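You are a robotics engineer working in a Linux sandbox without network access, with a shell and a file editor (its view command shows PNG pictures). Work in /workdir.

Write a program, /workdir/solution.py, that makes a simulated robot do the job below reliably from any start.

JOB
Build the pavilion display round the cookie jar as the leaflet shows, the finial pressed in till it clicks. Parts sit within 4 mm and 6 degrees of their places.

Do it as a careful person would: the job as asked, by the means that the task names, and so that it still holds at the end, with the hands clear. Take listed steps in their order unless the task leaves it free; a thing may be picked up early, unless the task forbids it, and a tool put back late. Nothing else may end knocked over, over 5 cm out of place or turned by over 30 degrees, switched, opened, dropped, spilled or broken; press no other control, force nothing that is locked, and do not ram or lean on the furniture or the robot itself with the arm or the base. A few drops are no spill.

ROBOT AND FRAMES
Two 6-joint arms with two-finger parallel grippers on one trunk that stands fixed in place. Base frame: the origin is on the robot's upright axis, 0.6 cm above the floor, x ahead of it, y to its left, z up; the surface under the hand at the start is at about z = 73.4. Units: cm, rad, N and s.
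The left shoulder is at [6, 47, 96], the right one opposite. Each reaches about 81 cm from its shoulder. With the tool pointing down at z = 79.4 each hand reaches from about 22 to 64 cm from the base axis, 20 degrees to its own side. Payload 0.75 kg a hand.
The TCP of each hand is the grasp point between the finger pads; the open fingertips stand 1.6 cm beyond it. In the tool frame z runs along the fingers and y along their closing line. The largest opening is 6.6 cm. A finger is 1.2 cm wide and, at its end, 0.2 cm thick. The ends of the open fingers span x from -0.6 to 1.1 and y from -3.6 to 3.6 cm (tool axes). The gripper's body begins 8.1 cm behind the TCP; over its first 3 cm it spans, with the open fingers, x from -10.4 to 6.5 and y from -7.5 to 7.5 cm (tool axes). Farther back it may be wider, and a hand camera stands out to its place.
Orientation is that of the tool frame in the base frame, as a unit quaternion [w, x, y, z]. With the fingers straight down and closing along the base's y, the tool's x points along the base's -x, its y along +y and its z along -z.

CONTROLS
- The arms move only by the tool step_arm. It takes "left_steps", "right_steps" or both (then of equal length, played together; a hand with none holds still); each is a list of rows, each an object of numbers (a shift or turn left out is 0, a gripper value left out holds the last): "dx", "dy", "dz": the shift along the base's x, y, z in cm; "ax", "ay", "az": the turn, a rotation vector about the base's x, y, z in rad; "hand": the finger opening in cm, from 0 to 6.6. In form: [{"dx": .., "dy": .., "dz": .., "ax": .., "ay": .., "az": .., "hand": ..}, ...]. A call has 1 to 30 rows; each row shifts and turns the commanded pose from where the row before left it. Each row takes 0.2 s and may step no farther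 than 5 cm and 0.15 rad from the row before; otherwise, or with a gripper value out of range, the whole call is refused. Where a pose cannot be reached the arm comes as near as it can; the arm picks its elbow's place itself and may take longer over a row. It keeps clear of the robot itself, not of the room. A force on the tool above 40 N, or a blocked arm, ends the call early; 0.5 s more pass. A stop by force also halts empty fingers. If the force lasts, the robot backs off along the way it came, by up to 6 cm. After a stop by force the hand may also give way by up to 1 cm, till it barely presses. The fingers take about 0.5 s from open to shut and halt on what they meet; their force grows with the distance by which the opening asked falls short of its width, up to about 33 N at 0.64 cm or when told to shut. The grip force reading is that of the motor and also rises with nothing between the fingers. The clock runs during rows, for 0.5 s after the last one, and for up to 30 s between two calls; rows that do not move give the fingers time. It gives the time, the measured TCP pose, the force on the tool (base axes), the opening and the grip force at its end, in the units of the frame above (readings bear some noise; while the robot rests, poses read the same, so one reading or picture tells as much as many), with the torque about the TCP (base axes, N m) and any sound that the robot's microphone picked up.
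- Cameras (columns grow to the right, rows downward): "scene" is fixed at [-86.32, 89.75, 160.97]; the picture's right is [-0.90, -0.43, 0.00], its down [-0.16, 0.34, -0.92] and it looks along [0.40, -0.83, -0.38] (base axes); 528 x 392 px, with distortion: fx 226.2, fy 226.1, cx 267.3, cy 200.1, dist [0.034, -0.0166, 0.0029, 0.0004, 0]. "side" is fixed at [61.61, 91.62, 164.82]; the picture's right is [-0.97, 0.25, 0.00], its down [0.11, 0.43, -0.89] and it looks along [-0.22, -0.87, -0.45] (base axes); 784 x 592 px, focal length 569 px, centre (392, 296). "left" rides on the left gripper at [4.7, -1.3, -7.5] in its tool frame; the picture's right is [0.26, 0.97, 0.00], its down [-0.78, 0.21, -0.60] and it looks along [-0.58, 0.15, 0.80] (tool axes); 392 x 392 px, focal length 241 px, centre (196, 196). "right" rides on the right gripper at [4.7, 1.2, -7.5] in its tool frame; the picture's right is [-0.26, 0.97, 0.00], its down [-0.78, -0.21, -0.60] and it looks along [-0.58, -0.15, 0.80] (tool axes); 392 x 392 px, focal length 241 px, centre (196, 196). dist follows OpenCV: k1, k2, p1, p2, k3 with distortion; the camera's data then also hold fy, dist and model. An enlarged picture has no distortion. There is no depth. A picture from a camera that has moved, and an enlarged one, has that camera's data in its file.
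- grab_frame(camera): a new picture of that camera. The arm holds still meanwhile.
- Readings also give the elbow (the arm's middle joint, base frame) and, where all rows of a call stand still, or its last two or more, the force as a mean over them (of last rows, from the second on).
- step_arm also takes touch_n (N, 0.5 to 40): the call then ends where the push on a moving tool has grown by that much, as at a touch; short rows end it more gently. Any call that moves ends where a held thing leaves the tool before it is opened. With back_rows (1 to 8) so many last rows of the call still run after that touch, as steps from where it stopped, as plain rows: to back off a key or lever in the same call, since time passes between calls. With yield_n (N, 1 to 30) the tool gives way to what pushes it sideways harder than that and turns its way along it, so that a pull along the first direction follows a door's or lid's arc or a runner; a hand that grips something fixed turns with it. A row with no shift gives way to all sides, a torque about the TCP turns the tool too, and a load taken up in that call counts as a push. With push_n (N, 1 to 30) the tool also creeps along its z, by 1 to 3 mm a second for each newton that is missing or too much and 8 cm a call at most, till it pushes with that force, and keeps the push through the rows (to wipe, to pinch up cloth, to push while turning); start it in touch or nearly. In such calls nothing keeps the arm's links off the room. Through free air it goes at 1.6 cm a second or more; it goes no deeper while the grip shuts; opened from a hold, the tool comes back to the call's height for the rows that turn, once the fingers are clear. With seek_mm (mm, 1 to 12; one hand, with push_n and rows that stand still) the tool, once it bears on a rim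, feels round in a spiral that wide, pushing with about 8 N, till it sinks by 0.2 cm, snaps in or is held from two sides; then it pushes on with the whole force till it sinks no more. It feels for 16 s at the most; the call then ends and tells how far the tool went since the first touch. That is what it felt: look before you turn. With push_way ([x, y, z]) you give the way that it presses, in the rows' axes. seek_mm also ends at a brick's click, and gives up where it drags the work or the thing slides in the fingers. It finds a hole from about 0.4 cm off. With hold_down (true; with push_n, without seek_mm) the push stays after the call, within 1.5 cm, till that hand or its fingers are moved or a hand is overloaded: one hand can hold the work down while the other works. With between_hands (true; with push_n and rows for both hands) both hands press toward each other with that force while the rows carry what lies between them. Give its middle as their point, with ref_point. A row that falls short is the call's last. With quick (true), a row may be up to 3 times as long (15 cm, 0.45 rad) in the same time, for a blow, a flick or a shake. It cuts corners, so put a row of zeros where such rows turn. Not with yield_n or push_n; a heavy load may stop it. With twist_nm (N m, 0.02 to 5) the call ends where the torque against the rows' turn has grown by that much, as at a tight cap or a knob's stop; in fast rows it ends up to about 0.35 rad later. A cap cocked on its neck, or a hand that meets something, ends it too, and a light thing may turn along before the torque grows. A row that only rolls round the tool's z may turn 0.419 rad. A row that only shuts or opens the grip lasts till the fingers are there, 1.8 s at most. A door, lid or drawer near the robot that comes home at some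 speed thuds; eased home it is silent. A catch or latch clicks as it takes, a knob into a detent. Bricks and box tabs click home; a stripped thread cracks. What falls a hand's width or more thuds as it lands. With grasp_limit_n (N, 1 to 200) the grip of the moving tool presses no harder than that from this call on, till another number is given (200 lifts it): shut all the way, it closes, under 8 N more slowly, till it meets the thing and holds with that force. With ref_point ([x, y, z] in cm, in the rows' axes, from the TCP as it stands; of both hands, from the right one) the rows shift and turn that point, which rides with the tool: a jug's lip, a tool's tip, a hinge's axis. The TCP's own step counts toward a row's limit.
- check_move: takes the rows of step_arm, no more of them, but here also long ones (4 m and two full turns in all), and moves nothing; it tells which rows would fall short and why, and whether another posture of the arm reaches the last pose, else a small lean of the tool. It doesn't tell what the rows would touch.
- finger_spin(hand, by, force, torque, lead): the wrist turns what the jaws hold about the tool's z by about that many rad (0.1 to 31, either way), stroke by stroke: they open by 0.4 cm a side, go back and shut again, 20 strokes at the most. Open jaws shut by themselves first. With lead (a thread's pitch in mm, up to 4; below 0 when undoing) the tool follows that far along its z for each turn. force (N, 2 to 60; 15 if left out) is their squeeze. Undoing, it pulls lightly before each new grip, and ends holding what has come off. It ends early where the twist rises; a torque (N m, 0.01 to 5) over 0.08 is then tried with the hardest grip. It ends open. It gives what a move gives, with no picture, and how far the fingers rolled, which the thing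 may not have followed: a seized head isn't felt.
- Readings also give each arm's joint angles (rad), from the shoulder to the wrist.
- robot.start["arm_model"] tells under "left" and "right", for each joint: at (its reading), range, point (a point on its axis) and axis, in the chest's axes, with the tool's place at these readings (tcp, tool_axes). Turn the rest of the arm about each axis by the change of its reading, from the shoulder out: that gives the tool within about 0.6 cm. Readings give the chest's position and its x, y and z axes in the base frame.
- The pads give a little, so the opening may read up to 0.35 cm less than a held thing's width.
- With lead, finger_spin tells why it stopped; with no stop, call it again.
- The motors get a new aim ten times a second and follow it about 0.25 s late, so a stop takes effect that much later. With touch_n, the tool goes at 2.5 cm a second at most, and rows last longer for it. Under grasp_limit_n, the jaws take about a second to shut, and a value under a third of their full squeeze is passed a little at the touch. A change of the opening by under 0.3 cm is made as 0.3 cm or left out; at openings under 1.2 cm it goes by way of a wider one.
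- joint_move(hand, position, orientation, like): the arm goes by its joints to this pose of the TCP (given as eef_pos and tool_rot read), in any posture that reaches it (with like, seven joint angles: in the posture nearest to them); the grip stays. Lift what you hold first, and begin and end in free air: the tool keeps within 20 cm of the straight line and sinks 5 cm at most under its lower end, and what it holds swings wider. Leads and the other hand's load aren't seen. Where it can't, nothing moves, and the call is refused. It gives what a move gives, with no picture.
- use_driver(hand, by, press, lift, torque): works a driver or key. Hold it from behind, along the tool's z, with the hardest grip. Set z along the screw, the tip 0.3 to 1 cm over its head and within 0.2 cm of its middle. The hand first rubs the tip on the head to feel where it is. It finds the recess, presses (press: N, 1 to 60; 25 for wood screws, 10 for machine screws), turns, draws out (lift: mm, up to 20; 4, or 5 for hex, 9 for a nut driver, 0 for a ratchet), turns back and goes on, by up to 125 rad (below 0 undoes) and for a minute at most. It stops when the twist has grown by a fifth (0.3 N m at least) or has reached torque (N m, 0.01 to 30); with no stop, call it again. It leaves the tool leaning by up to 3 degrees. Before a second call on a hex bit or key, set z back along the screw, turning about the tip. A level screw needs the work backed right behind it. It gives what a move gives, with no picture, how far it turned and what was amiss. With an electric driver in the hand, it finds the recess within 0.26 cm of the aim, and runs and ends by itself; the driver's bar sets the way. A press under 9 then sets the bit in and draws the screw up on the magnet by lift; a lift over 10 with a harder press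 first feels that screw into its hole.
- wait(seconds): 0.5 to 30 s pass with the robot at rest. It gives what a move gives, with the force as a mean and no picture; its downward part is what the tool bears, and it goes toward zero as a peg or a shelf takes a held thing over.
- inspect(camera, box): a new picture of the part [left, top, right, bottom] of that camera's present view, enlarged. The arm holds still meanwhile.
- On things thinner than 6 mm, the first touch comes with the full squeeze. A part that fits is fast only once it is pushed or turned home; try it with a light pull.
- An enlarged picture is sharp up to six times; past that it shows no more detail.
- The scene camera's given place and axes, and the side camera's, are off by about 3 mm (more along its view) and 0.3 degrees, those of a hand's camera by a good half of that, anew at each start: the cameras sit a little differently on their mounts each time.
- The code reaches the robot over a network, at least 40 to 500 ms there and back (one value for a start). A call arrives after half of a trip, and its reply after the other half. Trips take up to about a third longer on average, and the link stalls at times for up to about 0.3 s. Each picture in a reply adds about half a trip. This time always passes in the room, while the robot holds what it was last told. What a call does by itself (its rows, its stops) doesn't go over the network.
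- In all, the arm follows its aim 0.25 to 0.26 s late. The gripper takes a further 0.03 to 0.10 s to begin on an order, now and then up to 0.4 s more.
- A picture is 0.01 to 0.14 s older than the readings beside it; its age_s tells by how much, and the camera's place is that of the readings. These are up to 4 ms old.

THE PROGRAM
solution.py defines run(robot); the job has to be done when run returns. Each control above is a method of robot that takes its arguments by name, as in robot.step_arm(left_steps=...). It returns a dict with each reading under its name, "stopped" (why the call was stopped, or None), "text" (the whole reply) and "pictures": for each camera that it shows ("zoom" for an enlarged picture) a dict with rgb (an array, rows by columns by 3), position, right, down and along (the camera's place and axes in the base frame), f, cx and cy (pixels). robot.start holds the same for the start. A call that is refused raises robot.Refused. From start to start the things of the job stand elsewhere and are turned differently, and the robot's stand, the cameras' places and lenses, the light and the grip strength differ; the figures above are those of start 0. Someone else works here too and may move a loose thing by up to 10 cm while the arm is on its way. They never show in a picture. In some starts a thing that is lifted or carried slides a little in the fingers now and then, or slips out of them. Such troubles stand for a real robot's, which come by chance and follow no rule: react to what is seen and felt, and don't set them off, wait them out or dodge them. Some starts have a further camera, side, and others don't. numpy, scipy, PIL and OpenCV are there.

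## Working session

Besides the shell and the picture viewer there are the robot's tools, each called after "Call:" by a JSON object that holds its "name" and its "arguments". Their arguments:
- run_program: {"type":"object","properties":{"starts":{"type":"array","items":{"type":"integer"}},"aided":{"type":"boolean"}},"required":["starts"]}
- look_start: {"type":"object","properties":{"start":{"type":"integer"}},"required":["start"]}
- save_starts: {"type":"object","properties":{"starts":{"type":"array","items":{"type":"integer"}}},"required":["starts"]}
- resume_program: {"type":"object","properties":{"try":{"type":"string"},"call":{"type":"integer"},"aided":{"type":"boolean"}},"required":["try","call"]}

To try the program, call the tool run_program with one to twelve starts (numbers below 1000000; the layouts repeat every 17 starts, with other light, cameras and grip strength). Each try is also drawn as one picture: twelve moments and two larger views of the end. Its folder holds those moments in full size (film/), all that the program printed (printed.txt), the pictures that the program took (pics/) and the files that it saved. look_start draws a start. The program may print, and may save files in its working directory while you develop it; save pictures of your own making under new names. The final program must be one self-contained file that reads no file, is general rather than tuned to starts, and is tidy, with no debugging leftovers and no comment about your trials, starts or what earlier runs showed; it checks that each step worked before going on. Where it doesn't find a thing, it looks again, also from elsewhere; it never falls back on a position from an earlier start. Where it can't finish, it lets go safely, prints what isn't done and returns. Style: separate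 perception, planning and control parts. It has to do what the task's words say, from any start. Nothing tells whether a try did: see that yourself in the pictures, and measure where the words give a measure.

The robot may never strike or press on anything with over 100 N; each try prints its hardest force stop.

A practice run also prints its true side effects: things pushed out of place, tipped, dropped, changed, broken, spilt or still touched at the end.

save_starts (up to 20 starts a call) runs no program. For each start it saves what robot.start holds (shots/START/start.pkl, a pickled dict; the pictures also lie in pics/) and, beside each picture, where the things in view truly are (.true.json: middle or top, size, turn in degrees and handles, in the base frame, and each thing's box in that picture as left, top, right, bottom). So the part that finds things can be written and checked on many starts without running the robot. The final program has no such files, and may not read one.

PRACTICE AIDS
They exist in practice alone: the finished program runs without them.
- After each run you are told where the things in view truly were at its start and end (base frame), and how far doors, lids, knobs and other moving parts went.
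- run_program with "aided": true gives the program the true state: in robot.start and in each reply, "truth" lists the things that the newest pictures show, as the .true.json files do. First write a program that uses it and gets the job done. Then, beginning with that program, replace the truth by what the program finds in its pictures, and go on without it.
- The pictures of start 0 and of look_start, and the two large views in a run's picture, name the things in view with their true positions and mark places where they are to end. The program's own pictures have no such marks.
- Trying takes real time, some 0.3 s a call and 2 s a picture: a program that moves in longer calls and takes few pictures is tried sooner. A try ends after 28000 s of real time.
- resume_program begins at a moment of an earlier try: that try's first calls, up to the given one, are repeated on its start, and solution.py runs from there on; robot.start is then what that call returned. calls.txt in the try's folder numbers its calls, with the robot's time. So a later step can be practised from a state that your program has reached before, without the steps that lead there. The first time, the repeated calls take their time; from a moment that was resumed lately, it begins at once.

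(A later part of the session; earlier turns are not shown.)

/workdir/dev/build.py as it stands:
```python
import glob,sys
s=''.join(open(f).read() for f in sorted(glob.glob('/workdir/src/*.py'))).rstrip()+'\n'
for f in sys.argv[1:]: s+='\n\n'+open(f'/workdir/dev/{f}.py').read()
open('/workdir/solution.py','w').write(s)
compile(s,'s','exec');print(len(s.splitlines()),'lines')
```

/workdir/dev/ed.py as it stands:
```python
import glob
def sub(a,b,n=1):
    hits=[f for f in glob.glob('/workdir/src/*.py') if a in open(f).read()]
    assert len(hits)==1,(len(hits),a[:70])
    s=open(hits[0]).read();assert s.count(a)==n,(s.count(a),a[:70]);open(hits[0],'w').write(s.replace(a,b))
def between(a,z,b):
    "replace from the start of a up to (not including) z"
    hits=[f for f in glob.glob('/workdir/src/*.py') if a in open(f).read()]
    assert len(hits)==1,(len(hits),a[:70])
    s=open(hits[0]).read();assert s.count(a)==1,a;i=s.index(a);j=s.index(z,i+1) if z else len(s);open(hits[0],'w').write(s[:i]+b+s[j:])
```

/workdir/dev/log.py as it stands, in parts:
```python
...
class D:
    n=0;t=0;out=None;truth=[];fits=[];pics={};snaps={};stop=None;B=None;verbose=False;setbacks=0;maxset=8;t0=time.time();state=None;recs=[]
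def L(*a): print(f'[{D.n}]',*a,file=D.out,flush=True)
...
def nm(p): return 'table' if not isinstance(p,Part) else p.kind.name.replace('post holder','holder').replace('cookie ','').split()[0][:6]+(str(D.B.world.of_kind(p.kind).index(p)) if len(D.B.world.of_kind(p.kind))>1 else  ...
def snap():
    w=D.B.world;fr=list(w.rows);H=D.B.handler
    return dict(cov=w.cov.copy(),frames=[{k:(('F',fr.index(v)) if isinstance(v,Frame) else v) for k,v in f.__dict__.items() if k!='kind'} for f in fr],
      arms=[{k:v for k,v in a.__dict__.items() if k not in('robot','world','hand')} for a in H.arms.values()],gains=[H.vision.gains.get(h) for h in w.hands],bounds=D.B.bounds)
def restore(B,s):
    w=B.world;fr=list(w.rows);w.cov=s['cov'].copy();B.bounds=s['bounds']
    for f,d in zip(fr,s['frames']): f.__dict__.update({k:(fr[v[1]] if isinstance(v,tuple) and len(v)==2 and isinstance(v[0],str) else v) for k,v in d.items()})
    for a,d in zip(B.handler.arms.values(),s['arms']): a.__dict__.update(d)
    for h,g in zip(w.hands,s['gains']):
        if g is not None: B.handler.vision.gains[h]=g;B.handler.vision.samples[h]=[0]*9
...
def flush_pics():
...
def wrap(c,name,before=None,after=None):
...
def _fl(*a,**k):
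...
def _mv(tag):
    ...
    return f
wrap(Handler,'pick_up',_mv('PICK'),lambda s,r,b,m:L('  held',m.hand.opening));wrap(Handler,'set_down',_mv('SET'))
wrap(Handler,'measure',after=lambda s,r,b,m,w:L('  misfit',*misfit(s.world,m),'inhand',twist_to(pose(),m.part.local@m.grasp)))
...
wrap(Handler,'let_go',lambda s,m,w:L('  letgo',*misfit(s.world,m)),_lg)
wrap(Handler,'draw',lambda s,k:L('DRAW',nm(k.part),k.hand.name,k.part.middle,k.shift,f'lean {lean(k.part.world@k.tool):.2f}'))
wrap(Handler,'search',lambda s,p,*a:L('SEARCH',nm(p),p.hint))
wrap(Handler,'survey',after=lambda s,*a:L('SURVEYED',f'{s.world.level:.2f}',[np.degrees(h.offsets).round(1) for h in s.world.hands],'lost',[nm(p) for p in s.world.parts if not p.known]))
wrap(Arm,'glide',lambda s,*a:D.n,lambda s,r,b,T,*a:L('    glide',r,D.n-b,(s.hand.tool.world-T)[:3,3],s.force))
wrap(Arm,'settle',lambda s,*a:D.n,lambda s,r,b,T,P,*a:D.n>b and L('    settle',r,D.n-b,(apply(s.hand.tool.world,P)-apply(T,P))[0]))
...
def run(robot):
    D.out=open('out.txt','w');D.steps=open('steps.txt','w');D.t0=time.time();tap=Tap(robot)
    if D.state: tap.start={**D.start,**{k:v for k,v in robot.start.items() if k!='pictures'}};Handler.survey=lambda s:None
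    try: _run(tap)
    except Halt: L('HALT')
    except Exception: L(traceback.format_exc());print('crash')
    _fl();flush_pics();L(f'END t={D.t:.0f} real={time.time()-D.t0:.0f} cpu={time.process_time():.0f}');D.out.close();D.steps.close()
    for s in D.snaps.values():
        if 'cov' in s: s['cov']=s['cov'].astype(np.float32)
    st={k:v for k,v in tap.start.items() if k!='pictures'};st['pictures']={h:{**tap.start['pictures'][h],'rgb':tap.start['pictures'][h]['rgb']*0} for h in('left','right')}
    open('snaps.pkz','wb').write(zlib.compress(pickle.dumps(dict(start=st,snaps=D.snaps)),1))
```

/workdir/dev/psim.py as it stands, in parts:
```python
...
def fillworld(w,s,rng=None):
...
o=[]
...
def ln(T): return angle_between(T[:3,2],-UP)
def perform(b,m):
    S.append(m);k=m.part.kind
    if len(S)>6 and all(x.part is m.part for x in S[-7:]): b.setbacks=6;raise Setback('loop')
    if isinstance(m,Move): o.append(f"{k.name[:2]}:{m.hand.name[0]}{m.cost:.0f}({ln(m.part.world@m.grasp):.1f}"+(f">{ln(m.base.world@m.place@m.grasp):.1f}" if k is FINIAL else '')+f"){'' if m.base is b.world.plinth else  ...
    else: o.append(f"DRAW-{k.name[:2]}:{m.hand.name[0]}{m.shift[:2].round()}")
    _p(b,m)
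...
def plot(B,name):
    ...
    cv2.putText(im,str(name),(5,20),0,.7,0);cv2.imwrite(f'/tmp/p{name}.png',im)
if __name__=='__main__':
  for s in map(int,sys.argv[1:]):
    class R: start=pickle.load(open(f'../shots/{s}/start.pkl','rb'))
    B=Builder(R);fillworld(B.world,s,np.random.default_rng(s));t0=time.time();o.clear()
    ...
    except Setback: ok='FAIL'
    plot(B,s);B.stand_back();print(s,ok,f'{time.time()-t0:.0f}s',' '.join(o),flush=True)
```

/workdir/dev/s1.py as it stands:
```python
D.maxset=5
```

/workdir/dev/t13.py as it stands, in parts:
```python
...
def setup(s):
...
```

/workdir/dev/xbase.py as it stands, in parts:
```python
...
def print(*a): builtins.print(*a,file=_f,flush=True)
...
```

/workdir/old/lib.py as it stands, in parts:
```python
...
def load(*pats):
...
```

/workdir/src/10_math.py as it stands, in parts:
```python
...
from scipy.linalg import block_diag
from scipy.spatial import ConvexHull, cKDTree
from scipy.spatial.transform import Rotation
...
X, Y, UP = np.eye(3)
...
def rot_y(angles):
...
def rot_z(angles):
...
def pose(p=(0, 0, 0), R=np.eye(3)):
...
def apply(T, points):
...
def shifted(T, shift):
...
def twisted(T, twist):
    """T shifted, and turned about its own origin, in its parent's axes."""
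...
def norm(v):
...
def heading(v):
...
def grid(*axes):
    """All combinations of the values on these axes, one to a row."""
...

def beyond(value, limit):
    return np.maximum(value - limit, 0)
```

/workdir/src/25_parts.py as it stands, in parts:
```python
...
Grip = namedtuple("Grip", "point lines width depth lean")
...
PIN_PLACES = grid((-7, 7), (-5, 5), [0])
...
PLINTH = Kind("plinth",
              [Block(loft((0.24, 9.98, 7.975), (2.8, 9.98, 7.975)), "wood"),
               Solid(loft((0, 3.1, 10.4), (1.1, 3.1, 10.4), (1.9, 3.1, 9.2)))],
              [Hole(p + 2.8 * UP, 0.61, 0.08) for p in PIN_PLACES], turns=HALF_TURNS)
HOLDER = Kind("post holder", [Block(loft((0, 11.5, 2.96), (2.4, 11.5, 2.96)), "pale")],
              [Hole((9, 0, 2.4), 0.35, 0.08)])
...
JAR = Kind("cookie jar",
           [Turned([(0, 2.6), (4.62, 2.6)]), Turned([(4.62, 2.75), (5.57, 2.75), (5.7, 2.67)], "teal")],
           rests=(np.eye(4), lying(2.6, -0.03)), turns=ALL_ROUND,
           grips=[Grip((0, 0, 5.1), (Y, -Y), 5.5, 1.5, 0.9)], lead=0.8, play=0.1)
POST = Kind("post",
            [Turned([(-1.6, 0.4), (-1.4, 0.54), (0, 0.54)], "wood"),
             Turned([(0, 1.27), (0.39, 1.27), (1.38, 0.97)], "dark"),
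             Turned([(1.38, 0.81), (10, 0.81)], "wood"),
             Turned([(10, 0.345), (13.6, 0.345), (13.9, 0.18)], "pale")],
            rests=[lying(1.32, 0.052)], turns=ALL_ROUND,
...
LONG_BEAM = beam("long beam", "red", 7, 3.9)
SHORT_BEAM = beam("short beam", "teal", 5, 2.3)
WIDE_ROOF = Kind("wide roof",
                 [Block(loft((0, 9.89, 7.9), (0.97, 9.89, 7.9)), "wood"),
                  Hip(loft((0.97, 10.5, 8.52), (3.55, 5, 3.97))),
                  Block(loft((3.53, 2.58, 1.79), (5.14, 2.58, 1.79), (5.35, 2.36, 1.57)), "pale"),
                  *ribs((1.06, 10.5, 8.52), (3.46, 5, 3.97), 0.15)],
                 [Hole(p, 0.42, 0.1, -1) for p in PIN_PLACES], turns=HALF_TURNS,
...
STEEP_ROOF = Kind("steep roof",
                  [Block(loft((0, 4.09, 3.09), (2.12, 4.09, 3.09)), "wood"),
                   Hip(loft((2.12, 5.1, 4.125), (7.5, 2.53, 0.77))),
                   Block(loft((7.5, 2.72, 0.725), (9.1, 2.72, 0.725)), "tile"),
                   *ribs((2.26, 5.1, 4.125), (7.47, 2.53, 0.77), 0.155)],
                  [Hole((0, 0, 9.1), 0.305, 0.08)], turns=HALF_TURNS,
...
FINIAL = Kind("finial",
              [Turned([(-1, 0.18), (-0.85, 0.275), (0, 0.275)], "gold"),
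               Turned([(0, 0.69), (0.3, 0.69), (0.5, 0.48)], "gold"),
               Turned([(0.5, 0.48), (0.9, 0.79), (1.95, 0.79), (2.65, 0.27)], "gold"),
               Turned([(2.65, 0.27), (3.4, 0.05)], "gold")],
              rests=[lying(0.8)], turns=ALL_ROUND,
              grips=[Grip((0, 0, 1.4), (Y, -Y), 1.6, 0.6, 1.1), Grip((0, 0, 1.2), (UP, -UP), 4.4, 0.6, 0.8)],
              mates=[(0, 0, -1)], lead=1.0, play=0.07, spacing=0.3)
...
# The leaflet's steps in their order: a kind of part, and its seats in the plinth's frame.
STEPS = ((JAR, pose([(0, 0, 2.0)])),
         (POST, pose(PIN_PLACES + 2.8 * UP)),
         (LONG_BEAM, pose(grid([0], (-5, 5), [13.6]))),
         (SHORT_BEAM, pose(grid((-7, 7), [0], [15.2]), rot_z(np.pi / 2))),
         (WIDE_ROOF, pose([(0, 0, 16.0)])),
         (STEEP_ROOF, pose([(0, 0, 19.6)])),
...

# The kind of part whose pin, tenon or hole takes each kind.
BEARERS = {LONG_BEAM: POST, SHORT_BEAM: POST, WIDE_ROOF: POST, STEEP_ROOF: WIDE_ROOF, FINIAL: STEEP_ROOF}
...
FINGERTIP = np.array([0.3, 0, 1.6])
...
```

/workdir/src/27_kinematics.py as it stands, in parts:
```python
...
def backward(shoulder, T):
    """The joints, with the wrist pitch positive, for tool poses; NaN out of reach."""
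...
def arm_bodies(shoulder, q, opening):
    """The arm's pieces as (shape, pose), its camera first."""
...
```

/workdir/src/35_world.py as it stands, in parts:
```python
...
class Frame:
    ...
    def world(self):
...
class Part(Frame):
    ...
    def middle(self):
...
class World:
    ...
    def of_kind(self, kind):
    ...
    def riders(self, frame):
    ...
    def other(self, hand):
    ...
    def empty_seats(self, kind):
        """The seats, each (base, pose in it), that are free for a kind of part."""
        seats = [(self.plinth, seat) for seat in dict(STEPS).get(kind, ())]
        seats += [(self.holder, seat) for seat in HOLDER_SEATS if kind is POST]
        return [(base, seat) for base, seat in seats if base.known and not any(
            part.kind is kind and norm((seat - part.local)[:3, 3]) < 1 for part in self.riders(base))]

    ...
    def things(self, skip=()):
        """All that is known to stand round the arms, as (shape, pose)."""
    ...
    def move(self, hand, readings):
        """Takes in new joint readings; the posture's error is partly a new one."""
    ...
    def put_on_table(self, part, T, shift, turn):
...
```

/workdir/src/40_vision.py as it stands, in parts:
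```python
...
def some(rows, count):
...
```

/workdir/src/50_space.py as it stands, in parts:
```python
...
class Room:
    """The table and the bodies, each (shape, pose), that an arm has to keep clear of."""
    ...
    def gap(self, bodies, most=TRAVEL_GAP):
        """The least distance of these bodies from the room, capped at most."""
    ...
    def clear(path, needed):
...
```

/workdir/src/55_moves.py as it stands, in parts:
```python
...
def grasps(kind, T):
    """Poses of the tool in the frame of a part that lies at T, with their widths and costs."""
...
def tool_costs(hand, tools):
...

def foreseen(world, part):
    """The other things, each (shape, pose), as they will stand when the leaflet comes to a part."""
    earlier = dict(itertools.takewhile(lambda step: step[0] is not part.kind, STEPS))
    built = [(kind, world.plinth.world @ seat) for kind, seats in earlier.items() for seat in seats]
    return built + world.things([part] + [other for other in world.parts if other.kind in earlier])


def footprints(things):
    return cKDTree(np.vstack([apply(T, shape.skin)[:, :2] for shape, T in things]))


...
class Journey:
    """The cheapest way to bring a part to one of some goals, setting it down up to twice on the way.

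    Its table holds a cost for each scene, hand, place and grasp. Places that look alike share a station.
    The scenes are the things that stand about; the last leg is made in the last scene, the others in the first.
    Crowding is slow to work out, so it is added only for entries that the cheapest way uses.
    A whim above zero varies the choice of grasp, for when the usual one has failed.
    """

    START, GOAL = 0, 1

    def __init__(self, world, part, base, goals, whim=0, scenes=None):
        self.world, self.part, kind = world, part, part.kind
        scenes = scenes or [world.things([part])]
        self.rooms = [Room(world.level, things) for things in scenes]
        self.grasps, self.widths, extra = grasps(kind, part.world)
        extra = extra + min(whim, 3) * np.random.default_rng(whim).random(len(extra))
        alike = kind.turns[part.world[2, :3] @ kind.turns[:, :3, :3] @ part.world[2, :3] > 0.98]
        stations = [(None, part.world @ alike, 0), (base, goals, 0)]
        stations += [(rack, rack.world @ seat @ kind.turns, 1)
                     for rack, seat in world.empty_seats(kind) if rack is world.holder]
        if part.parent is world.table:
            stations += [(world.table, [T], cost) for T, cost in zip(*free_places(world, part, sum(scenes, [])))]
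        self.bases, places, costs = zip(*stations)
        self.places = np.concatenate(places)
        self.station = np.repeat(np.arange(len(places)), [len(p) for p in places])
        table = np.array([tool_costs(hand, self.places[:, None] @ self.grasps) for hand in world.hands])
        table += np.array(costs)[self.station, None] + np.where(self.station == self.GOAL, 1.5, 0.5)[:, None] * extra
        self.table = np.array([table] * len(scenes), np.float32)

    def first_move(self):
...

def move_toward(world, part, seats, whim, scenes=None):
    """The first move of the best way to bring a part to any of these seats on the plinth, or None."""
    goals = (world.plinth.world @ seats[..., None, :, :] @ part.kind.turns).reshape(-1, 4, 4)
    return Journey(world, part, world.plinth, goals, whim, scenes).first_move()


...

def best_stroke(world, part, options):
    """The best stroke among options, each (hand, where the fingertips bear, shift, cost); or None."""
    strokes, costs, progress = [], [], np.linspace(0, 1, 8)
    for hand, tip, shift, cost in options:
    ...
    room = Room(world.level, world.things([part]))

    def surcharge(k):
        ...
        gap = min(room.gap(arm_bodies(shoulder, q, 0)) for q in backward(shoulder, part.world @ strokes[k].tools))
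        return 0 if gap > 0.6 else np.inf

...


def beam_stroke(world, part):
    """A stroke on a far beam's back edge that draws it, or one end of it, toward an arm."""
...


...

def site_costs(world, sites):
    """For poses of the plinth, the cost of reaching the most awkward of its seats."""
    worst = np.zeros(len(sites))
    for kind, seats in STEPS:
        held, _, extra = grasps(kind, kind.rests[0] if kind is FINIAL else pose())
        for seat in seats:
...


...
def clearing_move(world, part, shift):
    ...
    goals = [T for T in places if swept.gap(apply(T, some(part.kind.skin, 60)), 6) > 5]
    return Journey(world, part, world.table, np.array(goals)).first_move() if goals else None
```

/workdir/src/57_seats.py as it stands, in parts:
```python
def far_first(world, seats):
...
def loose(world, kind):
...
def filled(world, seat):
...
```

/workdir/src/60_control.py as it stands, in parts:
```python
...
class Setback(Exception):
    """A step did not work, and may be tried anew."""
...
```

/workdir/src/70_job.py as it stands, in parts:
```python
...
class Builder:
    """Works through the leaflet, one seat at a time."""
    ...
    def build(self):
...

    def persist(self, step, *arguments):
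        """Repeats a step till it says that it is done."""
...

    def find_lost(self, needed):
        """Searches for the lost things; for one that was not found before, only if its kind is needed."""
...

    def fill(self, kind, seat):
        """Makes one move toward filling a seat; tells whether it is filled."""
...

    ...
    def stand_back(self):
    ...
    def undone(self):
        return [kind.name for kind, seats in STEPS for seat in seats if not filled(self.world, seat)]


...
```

```bash
cd /workdir/dev; cat > e1.py <<'E'
from ed import *
sub('''1.1), Grip((0, 0, 1.2), (UP, -UP), 4.4, 0.6, 0.8)],''','''1.1),
                     *(Grip((0, y, 1.2), (UP, -UP), 4.4, 0.6, 0.8) for y in (-0.2, 0.2))],''')
E
python e1.py; cat > t14.py <<'E'
from t13 import *
def bs(world,part,options):
    progress=np.linspace(0,1,8);th=world.things([part])
    for hand,tip,shift,c in options:
        res=[]
        for lean, righting, askew in grid((0.3, 0.5, 0.7, 0.8, 0.9), (0, 0.2, 0.4), (-0.4, 0, 0.4)):
            turns = rot_z(heading(tip - hand.shoulder) + askew) @ rot_y(np.pi - lean + righting * progress)
            tools = pose(tip + np.outer(progress, shift), turns) @ pose(-FINGERTIP - 0.5 * X)
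            k=tool_costs(hand,tools).max()
            if np.isfinite(k): res.append((lean,righting,askew,round(float(k),1),min((round(float(Room(world.level,[t]).gap(arm_bodies(hand.shoulder,q,0))),1),getattr(t[0],'name','deck')) for t in th for q in backward(hand.shoulder,tools[::7]))))
        if norm(shift)<6 and hand.name=='right': print(hand.name,tip,f'r {norm((tip-hand.shoulder)[:2]):.1f}',shift,round(c,1),[' '.join(map(str,r)) for r in sorted(res,key=lambda r:r[3])[:3]])
for s,k in((3,SHORT_BEAM),(5,LONG_BEAM)):
    B=setup(s);w=B.world;B.fill(JAR,STEPS[0][1][0])
    with suppress(Setback): B.persist(B.stage_parts)
    p=max(w.of_kind(k),key=lambda p:p.middle[0]);print(s,p.middle,heading(p.world[:3,0]),w.hands[1].offsets)
    bs0=lib.best_stroke;lib.best_stroke=bs;lib.beam_stroke(w,p);lib.best_stroke=bs0
h=w.hands[1];h.offsets=np.zeros(6)
for z in (74.5,76):
  for ask in(0,.3,.6):
    print(z,ask,end=': ')
    for lean in np.arange(0,1.5,.15):
        r=np.arange(15,85,.5);T=pose(h.shoulder*(1,1,0)+np.c_[r,0*r,0*r+z],rot_z(ask)@rot_y(np.pi-lean))@pose(-FINGERTIP);ok=r[np.isfinite(tool_costs(h,T))]
        print(f'{lean:.2f}:'+(f'{ok.min():.0f}-{ok.max():.1f}'+('g' if np.diff(ok).max(initial=0)>1 else '') if len(ok) else '-'),end=' ')
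    print()
E
python t14.py; python psim.py 16
```

```text
3 [ 67.9 -11.4  75.2] -1.1344640137963142 [-0.035 -0.003 -0.011  0.174  0.006 -0.015]
right [67.663 -7.578 75.7  ] r 73.2 [-4.379 -2.414  0.   ] 1.5 ["0.8 0.2 0.0 5.1 (-0.2, 'cookie jar')"]
right [ 69.169 -10.808  75.7  ] r 72.8 [-4.437 -2.305  0.   ] 2.4 ["0.8 0.2 0.0 4.4 (0.1, 'plinth')"]
right [ 70.675 -14.038  75.7  ] r 72.6 [-4.493 -2.194  0.   ] -1.5 ["0.8 0.2 0.0 4.0 (0.6, 'plinth')"]
5 [ 66.962 -13.935  75.6  ] 0.6051127427629015 [-0.01  -0.01   0.009  0.086  0.007 -0.054]
right [ 63.923 -17.74   76.1  ] r 64.9 [-4.859  1.18   0.   ] 1.3 ["0.5 0.2 0.0 0.4 (1.3, 'cookie jar')", "0.5 0.0 -0.4 0.6 (1.3, 'cookie jar')", "0.5 0.0 0.4 0.6 (1.3, 'cookie jar')"]
right [ 67.759 -15.086  76.1  ] r 69.5 [-4.863  1.161  0.   ] 0.8 ["0.7 0.2 0.0 1.7 (1.3, 'cookie jar')", "0.8 0.0 -0.4 1.7 (0.0, 'plinth')", "0.8 0.2 -0.4 1.7 (1.3, 'cookie jar')"]
right [ 71.594 -12.433  76.1  ] r 74.1 [-4.867  1.145  0.   ] -1.5 []
74.5 0: 0.00:20-59.0 0.15:31-62.0 0.30:42-65.5 0.45:53-68.0 0.60:62-70.5 0.75:70-72.0 0.90:- 1.05:- 1.20:- 1.35:- 
74.5 0.3: 0.00:20-59.0 0.15:30-62.0 0.30:40-65.0 0.45:50-67.5 0.60:36-70.0g 0.75:43-71.5g 0.90:50-72.5 1.05:29-72.5g 1.20:26-72.0g 1.35:28-70.0g 
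74.5 0.6: 0.00:20-59.0 0.15:28-61.5 0.30:34-64.0 0.45:24-66.0 0.60:30-68.0 0.75:36-69.0 0.90:24-69.5g 1.05:22-69.5g 1.20:15-68.5g 1.35:15-66.0g 
76 0: 0.00:16-59.0 0.15:28-62.0 0.30:40-65.5 0.45:52-68.5 0.60:62-71.0 0.75:70-73.0 0.90:- 1.05:- 1.20:- 1.35:- 
76 0.3: 0.00:16-59.0 0.15:26-62.0 0.30:38-65.0 0.45:48-68.0 0.60:33-70.0g 0.75:41-72.0g 0.90:48-73.0 1.05:54-73.5 1.20:28-73.0g 1.35:26-71.5g 
76 0.6: 0.00:16-59.0 0.15:24-61.5 0.30:31-64.0 0.45:23-66.5 0.60:28-68.5 0.75:34-69.5 0.90:40-70.5 1.05:24-70.5g 1.20:15-69.5g 1.35:15-67.5g 
16 ok 17s co:r1(0.5) sh:r8(0.6)* po:r1(0.6) po:r3(0.8) po:l1(0.5) po:r5(0.9) lo:l6(0.5)* lo:r2(0.6) lo:l8(0.3)* lo:r2(0.6) sh:r1(0.3) sh:l2(0.8) wi:r0(0.1) st:r1(0.3) fi:l9(0.3>0.3)* fi:l3(0.6>1.0)
```

```bash
cd /workdir/dev; cat > e1.py <<'E'
from ed import *
sub('from scipy.spatial import Conv','from scipy.optimize import linear_sum_assignment\nfrom scipy.spatial import Conv')
between('def move_toward','def best_stroke','''def move_toward(world, part, seat, whim, scenes):
    """The first move of the best way to bring a part to a seat on the plinth, or None."""
    return Journey(world, part, world.plinth, world.plinth.world @ seat @ part.kind.turns, scenes, whim).first_move()


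def allot(world, kind, whim, scene):
    """Pairs the loose parts of a kind with its empty seats, the farthest first: (part, seat, first move or None)."""
    parts, seats = loose(world, kind), [seat for seat in far_first(world, STEPS[kind]) if not filled(world, seat)]
    moves = [[move_toward(world, part, seat, whim, [scene]) for part in parts] for seat in seats]
    costs = np.reshape([[move.cost if move else 1000 for move in row] for row in moves], (len(seats), len(parts)))
    return [(parts[j], seats[i], moves[i][j]) for i, j in zip(*linear_sum_assignment(costs))]


def next_action(world, kind, whim):
    """A move or a stroke toward seating a part of this kind, or None."""
    pairs = allot(world, kind, whim, present)
    return first(move for _, _, move in pairs) or first(fetching_stroke(world, part) for part, _, _ in pairs)


def staging_action(world, whim):
    """A move or a stroke for a part that the pavilion would shut off from the hands; or None."""
    for kind in list(STEPS)[2:]:
        for part, seat, late in allot(world, kind, whim, foreseen):
            early = move_toward(world, part, seat, whim, [present, foreseen])
            if early and early.base is world.table and (late is None or early.cost < late.cost - 1.5):
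                return early
            stroke = None if early or late else fetching_stroke(world, part)
            if stroke:
                return stroke
    return None


''')
between('def foreseen','def footprints','''def present(world, part):
    """The scene round a part, each thing as (shape, pose), as it is now."""
    return world.things([part])


def foreseen(world, part):
    """The scene round a part as it will be when the leaflet comes to that part."""
    earlier = list(itertools.takewhile(lambda kind: kind is not part.kind, STEPS))
    built = [(kind, world.plinth.world @ seat) for kind in earlier for seat in STEPS[kind]]
    return built + world.things([part] + [other for other in world.parts if other.kind in earlier])


''')
sub('''goals, whim=0, scenes=None):
        self.world, self.part, kind = world, part, part.kind
        scenes = scenes or [world.things([part])]''','''goals, scenes, whim=0):
        self.world, self.part, kind = world, part, part.kind
        scenes = [scene(world, part) for scene in scenes]''')
sub("    The scenes are the things that stand about; the last leg is made in the last scene, the others in the first.","    The last leg is made in the last scene, the others in the first.")
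sub('np.array(goals)).first_move()','np.array(goals), [present]).first_move()')
between('STEPS = (','# The kind of part whose','''STEPS = {JAR: pose([(0, 0, 2.0)]),
         POST: pose(PIN_PLACES + 2.8 * UP),
         LONG_BEAM: pose(grid([0], (-5, 5), [13.6])),
         SHORT_BEAM: pose(grid((-7, 7), [0], [15.2]), rot_z(np.pi / 2)),
         WIDE_ROOF: pose([(0, 0, 16.0)]),
         STEEP_ROOF: pose([(0, 0, 19.6)]),
         FINIAL: pose([(0, 0, 28.7)])}

''')
sub('dict(STEPS).get','STEPS.get')
sub('''    for kind, seats in STEPS:
        held''','''    for kind, seats in STEPS.items():
        held''')
sub('def beyond(value','''def first(candidates):
    return next(filter(None, candidates), None)


def beyond(value''')
between('def beam_stroke','def site_costs','''def pushed(part, point, shift):
    """The poses that a part slides through as one of its points is pushed along the table."""
    poses, step = [part.world], shift / 8
    for _ in range(8):
        lever = poses[-1][:3, :3] @ point
        turn = np.cross(lever, step) * UP / (part.kind.radius ** 2 / 4 + lever @ lever)
        poses.append(twisted(poses[-1], np.r_[step - np.cross(turn, lever), turn]))
    return poses[1:]


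def fetching_stroke(world, part):
    """A stroke on a beam's side that leaves it where a hand takes it more easily; or None."""
    if part.kind not in (LONG_BEAM, SHORT_BEAM):
        return None
    others, held, options = footprints(present(world, part)), grasps(part.kind, part.world)[0], []

    def remoteness(T):
        return min(min(tool_costs(hand, T @ held).min(), 5) + 0.3 * beyond(norm((T[:3, 3] - hand.shoulder)[:2]), 55)
                   for hand in world.hands)

    def space(T):
        return others.query(apply(T, some(part.kind.skin, 60))[:, :2])[0]

    for share, side, slant, length in grid((-0.7, 0, 0.7), (-1, 1), (-0.4, 0, 0.4), (3, 5, 8)):
        point, normal = share * part.kind.high[0] * X, side * np.cross(UP, part.world[:3, 0])
        shift = length * rot_z(slant) @ normal
        way = pushed(part, point, shift)
        if min(space(T).min() for T in way) > min(0.8, space(part.world).min() - 0.1):
            cost = 2 * remoteness(way[-1]) + 2 * beyond(4, space(way[-1])).mean()
            options += [(hand, apply(part.world, point) - 1.4 * normal + 0.5 * UP, shift, cost) for hand in world.hands]
    return best_stroke(world, part, options)


''')
sub('(0, 0.2, 0.4), (-0.4, 0, 0.4)):','(0, 0.2), (-0.5, -0.25, 0, 0.25, 0.5)):')
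sub('return 0 if gap > 0.6 else np.inf','return 3 * beyond(1, gap) if gap > 0.4 else np.inf')
between('        for kind, seats in STEPS:\n            if kind is POST','    def persist','''        for kind, seats in STEPS.items():
            if kind is POST:
                with suppress(Setback):
                    self.persist(self.stage_parts)
            for remaining in reversed(range(len(seats))):
                self.persist(self.fill, kind, remaining)

''')
between('    def fill(self','    def perform','''    def fill(self, kind, remaining):
        """Makes one move toward seating a kind of part; tells whether only so many of its seats remain empty."""
        if self.undone().count(kind.name) > remaining:
            self.find_lost([PLINTH, kind, HOLDER] if kind is POST else [PLINTH, kind])
            action = next_action(self.world, kind, self.setbacks)
            if action is None:
                raise Setback(f"no {kind.name} can be {'brought to its seat' if loose(self.world, kind) else 'found'}")
            self.perform(action)
        return self.undone().count(kind.name) <= remaining

''')
sub('for kind, seats in STEPS for seat in seats if not','for kind, seats in STEPS.items() for seat in seats if not')
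E
python e1.py; cat > pall.sh <<'E'
(python psim.py $(echo $@ | tr ' ' '\n' | sed -n '1~2p') > /tmp/a.txt 2>&1 & python psim.py $(echo $@ | tr ' ' '\n' | sed -n '2~2p') > /tmp/b.txt 2>&1; wait); sort -n /tmp/a.txt /tmp/b.txt | sed -E 's/ [a-z]{2}:[lr][0-3]\([0-9.]*\)( |$)/ . /g; s/ [a-z]{2}:[lr][0-3]\([0-9.]*\)( |$)/ . /g; s/\. \././g;s/\. \././g'
E
sh pall.sh $(seq 0 16)
```

```text
0 ok 14s . DRAW-sh:r[-6. -5.] . lo:r4(0.6) . . fi:l7(0.3>0.3)* fi:r3(0.9>0.7)
1 ok 16s . DRAW-lo:r[-6. -6.] DRAW-lo:l[-6.  5.] sh:r6(0.6)* . . . fi:r2(0.6>1.0)
2 ok 23s st:r0(0.0)* lo:r2(0.5)* DRAW-pl:r[-14.  -6.] . DRAW-sh:l[-6.  5.] po:l7(1.2) . lo:l4(0.1)* . sh:l4(0.5)* . fi:r4(0.0>1.6)
3 ok 14s . DRAW-sh:r[-7. -3.] . po:l4(0.9) lo:r4(0.7) lo:l5(0.5)* . sh:l4(0.6) sh:r5(0.7) . fi:r2(0.6>1.0)
4 ok 32s . DRAW-lo:r[-6. -5.] . . lo:l4(0.3)* . sh:r4(0.6) . fi:r7(0.3>0.3)* fi:r2(0.6>1.0)
5 ok 25s . DRAW-lo:r[-8.  1.] DRAW-sh:l[-8.  2.] fi:r5(0.3>0.3)* po:l7(1.2) . lo:r4(0.4) lo:l4(0.1)* . sh:l5(0.1)* sh:l9(0.8)* . fi:r2(0.6>1.0)
6 ok 14s . . DRAW-lo:l[3. 7.] lo:l18(0.6)* lo:r7(0.9) . fi:l2(0.6>1.0)
7 ok 15s . DRAW-sh:l[-7.  3.] . . lo:l5(0.3)* . sh:l5(0.9) . fi:l3(0.6>1.0)
8 ok 14s . DRAW-sh:l[-6.  5.] po:l4(0.8) . po:r5(1.1) lo:r6(0.8) lo:l3(0.0)* . sh:l4(0.5)* . fi:l7(0.6>0.6)* fi:r2(0.5>1.1)
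9 ok 17s . DRAW-sh:l[-8.  1.] . lo:l7(0.1)* . lo:l5(0.5)* . sh:l5(0.3)* . sh:l4(0.4)* . fi:l6(0.0>0.0)* fi:r2(0.6>1.0)
10 ok 15s . DRAW-sh:l[-3.  1.] DRAW-sh:r[-8. -3.] po:r7(0.9) . lo:r4(0.4) . sh:l5(0.6)* . fi:l6(0.1>0.1)* fi:r2(0.6>1.0)
11 ok 20s . sh:r6(0.3)* DRAW-sh:r[-7. -4.] . . . fi:l6(0.3>0.3)* fi:r2(0.6>1.0)
12 ok 34s . DRAW-lo:l[-8.  0.] DRAW-sh:r[-3. -8.] sh:r4(0.5)* fi:r6(0.3>0.3)* . po:l4(0.9) . DRAW-lo:l[ 3. -0.] DRAW-lo:l[-3. -1.] lo:l16(0.6)* lo:r5(0.6) . sh:l4(0.8) . fi:r2(0.6>1.0)
13 ok 11s . . lo:r5(0.8) . sh:r5(0.8) sh:l5(0.0)* . fi:r4(0.3>1.3)
14 ok 20s co:r0(0.1)* DRAW-pl:r[-4. -6.] . DRAW-sh:l[-7.  4.] . lo:l5(0.1)* . lo:l4(0.0)* . sh:l3(0.0)* . wi:r4(0.6) . fi:r3(0.6>1.0)
15 ok 15s . . lo:l4(0.3)* lo:l5(0.3)* . sh:r6(0.8) sh:l4(0.3)* . fi:r4(0.6>1.0)
16 ok 23s . sh:r8(0.6)* . lo:l6(0.5)* lo:l14(0.5)* lo:r5(0.6) lo:r7(0.3) . fi:l9(0.3>0.3)* fi:l3(0.6>1.0)
```

```bash
cd /workdir/dev; cat > e1.py <<'E'
from ed import *
sub('''else 1000 for move in row] for row in moves], (len(seats), len(parts)))
    return [(parts[j], seats[i], moves[i][j]) for i, j in zip(*linear_sum_assignment(costs))]''','''else 50 for move in row] for row in moves], (len(seats), len(parts)))
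    urgency = 0.3 ** np.arange(len(seats))[:, None]
    return [(parts[j], seats[i], moves[i][j]) for i, j in zip(*linear_sum_assignment(urgency * costs))]''')
s=open('log.py').read()
def r(a,b):
    global s
    assert a in s,a
    s=s.replace(a,b)
r("bounds=D.B.bounds","bounds=w.bounds")
r("B.bounds=s['bounds']","w.bounds=s['bounds'];B.handler.vision.mounted=set(w.hands)")
r("            D.n+=1\n","            D.n+=1\n            if time.time()-D.t0>D.cap: raise Halt\n")
r("n=0;t=0;","n=0;t=0;cap=3600;")
r("wrap(Handler,'pick_up',","wrap(Handler,'take',")
r("wrap(Handler,'set_down',_mv('SET'))","wrap(Handler,'seat',_mv('SET'));wrap(Handler,'lay_down',_mv('LAY'));wrap(Handler,'abandon',_mv('ABANDON'))\nwrap(Arm,'anchor',lambda s:L('  anchor',s.hand.name,np.degrees(s.command-s.hand.readings)))\nwrap(Handler,'insert',after=lambda s,r,b,m,w:r or L('  RETRY',nm(m.part)))\nwrap(World,'lose',lambda s,p:(_fl(),L('  LOSE',nm(p))))")
r("lambda s,*a:D.n,lambda s,r,b,T,*a:L('    glide',r,","lambda s,*a,**k:D.n,lambda s,r,b,T,*a,**k:L('    glide',f'{r:.2f}',")
r("k.part.world@k.tool)","k.part.world@k.tools[0])")
r("    _fl();flush_pics();L(f'END","    L('BELIEF',[(nm(p),p.middle.round(2).tolist()) for p in D.B.world.parts])\n    _fl();flush_pics();L(f'END")
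open('log.py','w').write(s)
E
python e1.py; cat > syn.py <<'E'
from psim import *
def synth(n):
    rng=np.random.default_rng(n);s=n%17
    class R: start=pickle.load(open(f'../shots/{s}/start.pkl','rb'))
    B=Builder(R);w=B.world;fillworld(w,s,rng)
    sm=[p for p in w.parts if p.kind in(LONG_BEAM,SHORT_BEAM,FINIAL)]
    for p in sm: p.parent=None
    d=np.r_[rng.uniform(-2,2),rng.uniform(-5,5),0]
    for p in w.riders(w.table): p.local=shifted(p.local,d)
    for p in sm:
        F=footprints(w.things())
        while 1:
            T=pose([rng.uniform(28,70),w.holder.middle[1]+rng.uniform(-40,16),w.level],rot_z(rng.uniform(0,7)))@p.kind.rests[0]
            if F.query(apply(T,p.kind.skin)[:,:2])[0].min()>1.0 and min(norm((T[:3,3]-h.shoulder)[:2]) for h in w.hands)<73: break
        w.put_on_table(p,T,0,0)
    return B
if __name__=='__main__':
  for n in map(int,sys.argv[1:]):
    B=synth(n);t0=time.time();o.clear()
    try: B.build();ok='ok'
    except Setback: ok='FAIL'
    plot(B,n);B.stand_back();print(n,ok,f'{time.time()-t0:.0f}s',' '.join(o),flush=True)
E
echo "D.maxset=8" > s1.py; python build.py log s1; python psim.py 2 10; (nohup python syn.py $(seq 100 2 167) > /tmp/s1.txt 2>&1 &) ; (nohup python syn.py $(seq 101 2 167) > /tmp/s2.txt 2>&1 &)
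```

```text
2346 lines
2 ok 22s st:r0(0.0)* lo:r2(0.5)* DRAW-pl:r[-14.  -6.] co:r0(0.0) DRAW-sh:l[-6.  5.] po:r1(0.5) po:r1(0.6) po:l3(0.8) po:r3(0.8) lo:r1(0.5) lo:l4(0.1)* lo:r0(0.0) sh:r1(0.1) sh:l4(0.5)* sh:r0(0.0) wi:r0(0.1) st:r1(0.3) fi:r4(0.0>1.6)
10 ok 16s co:r0(0.1) DRAW-sh:l[-3.  1.] DRAW-sh:r[-8. -3.] po:r0(0.1) po:r0(0.3) po:r1(0.5) po:r2(0.6) lo:r0(0.0) lo:r4(0.4) sh:r1(0.3) sh:l5(0.6)* sh:r0(0.1) wi:r0(0.0) st:r0(0.0) fi:l6(0.1>0.1)* fi:r2(0.6>1.0)
```

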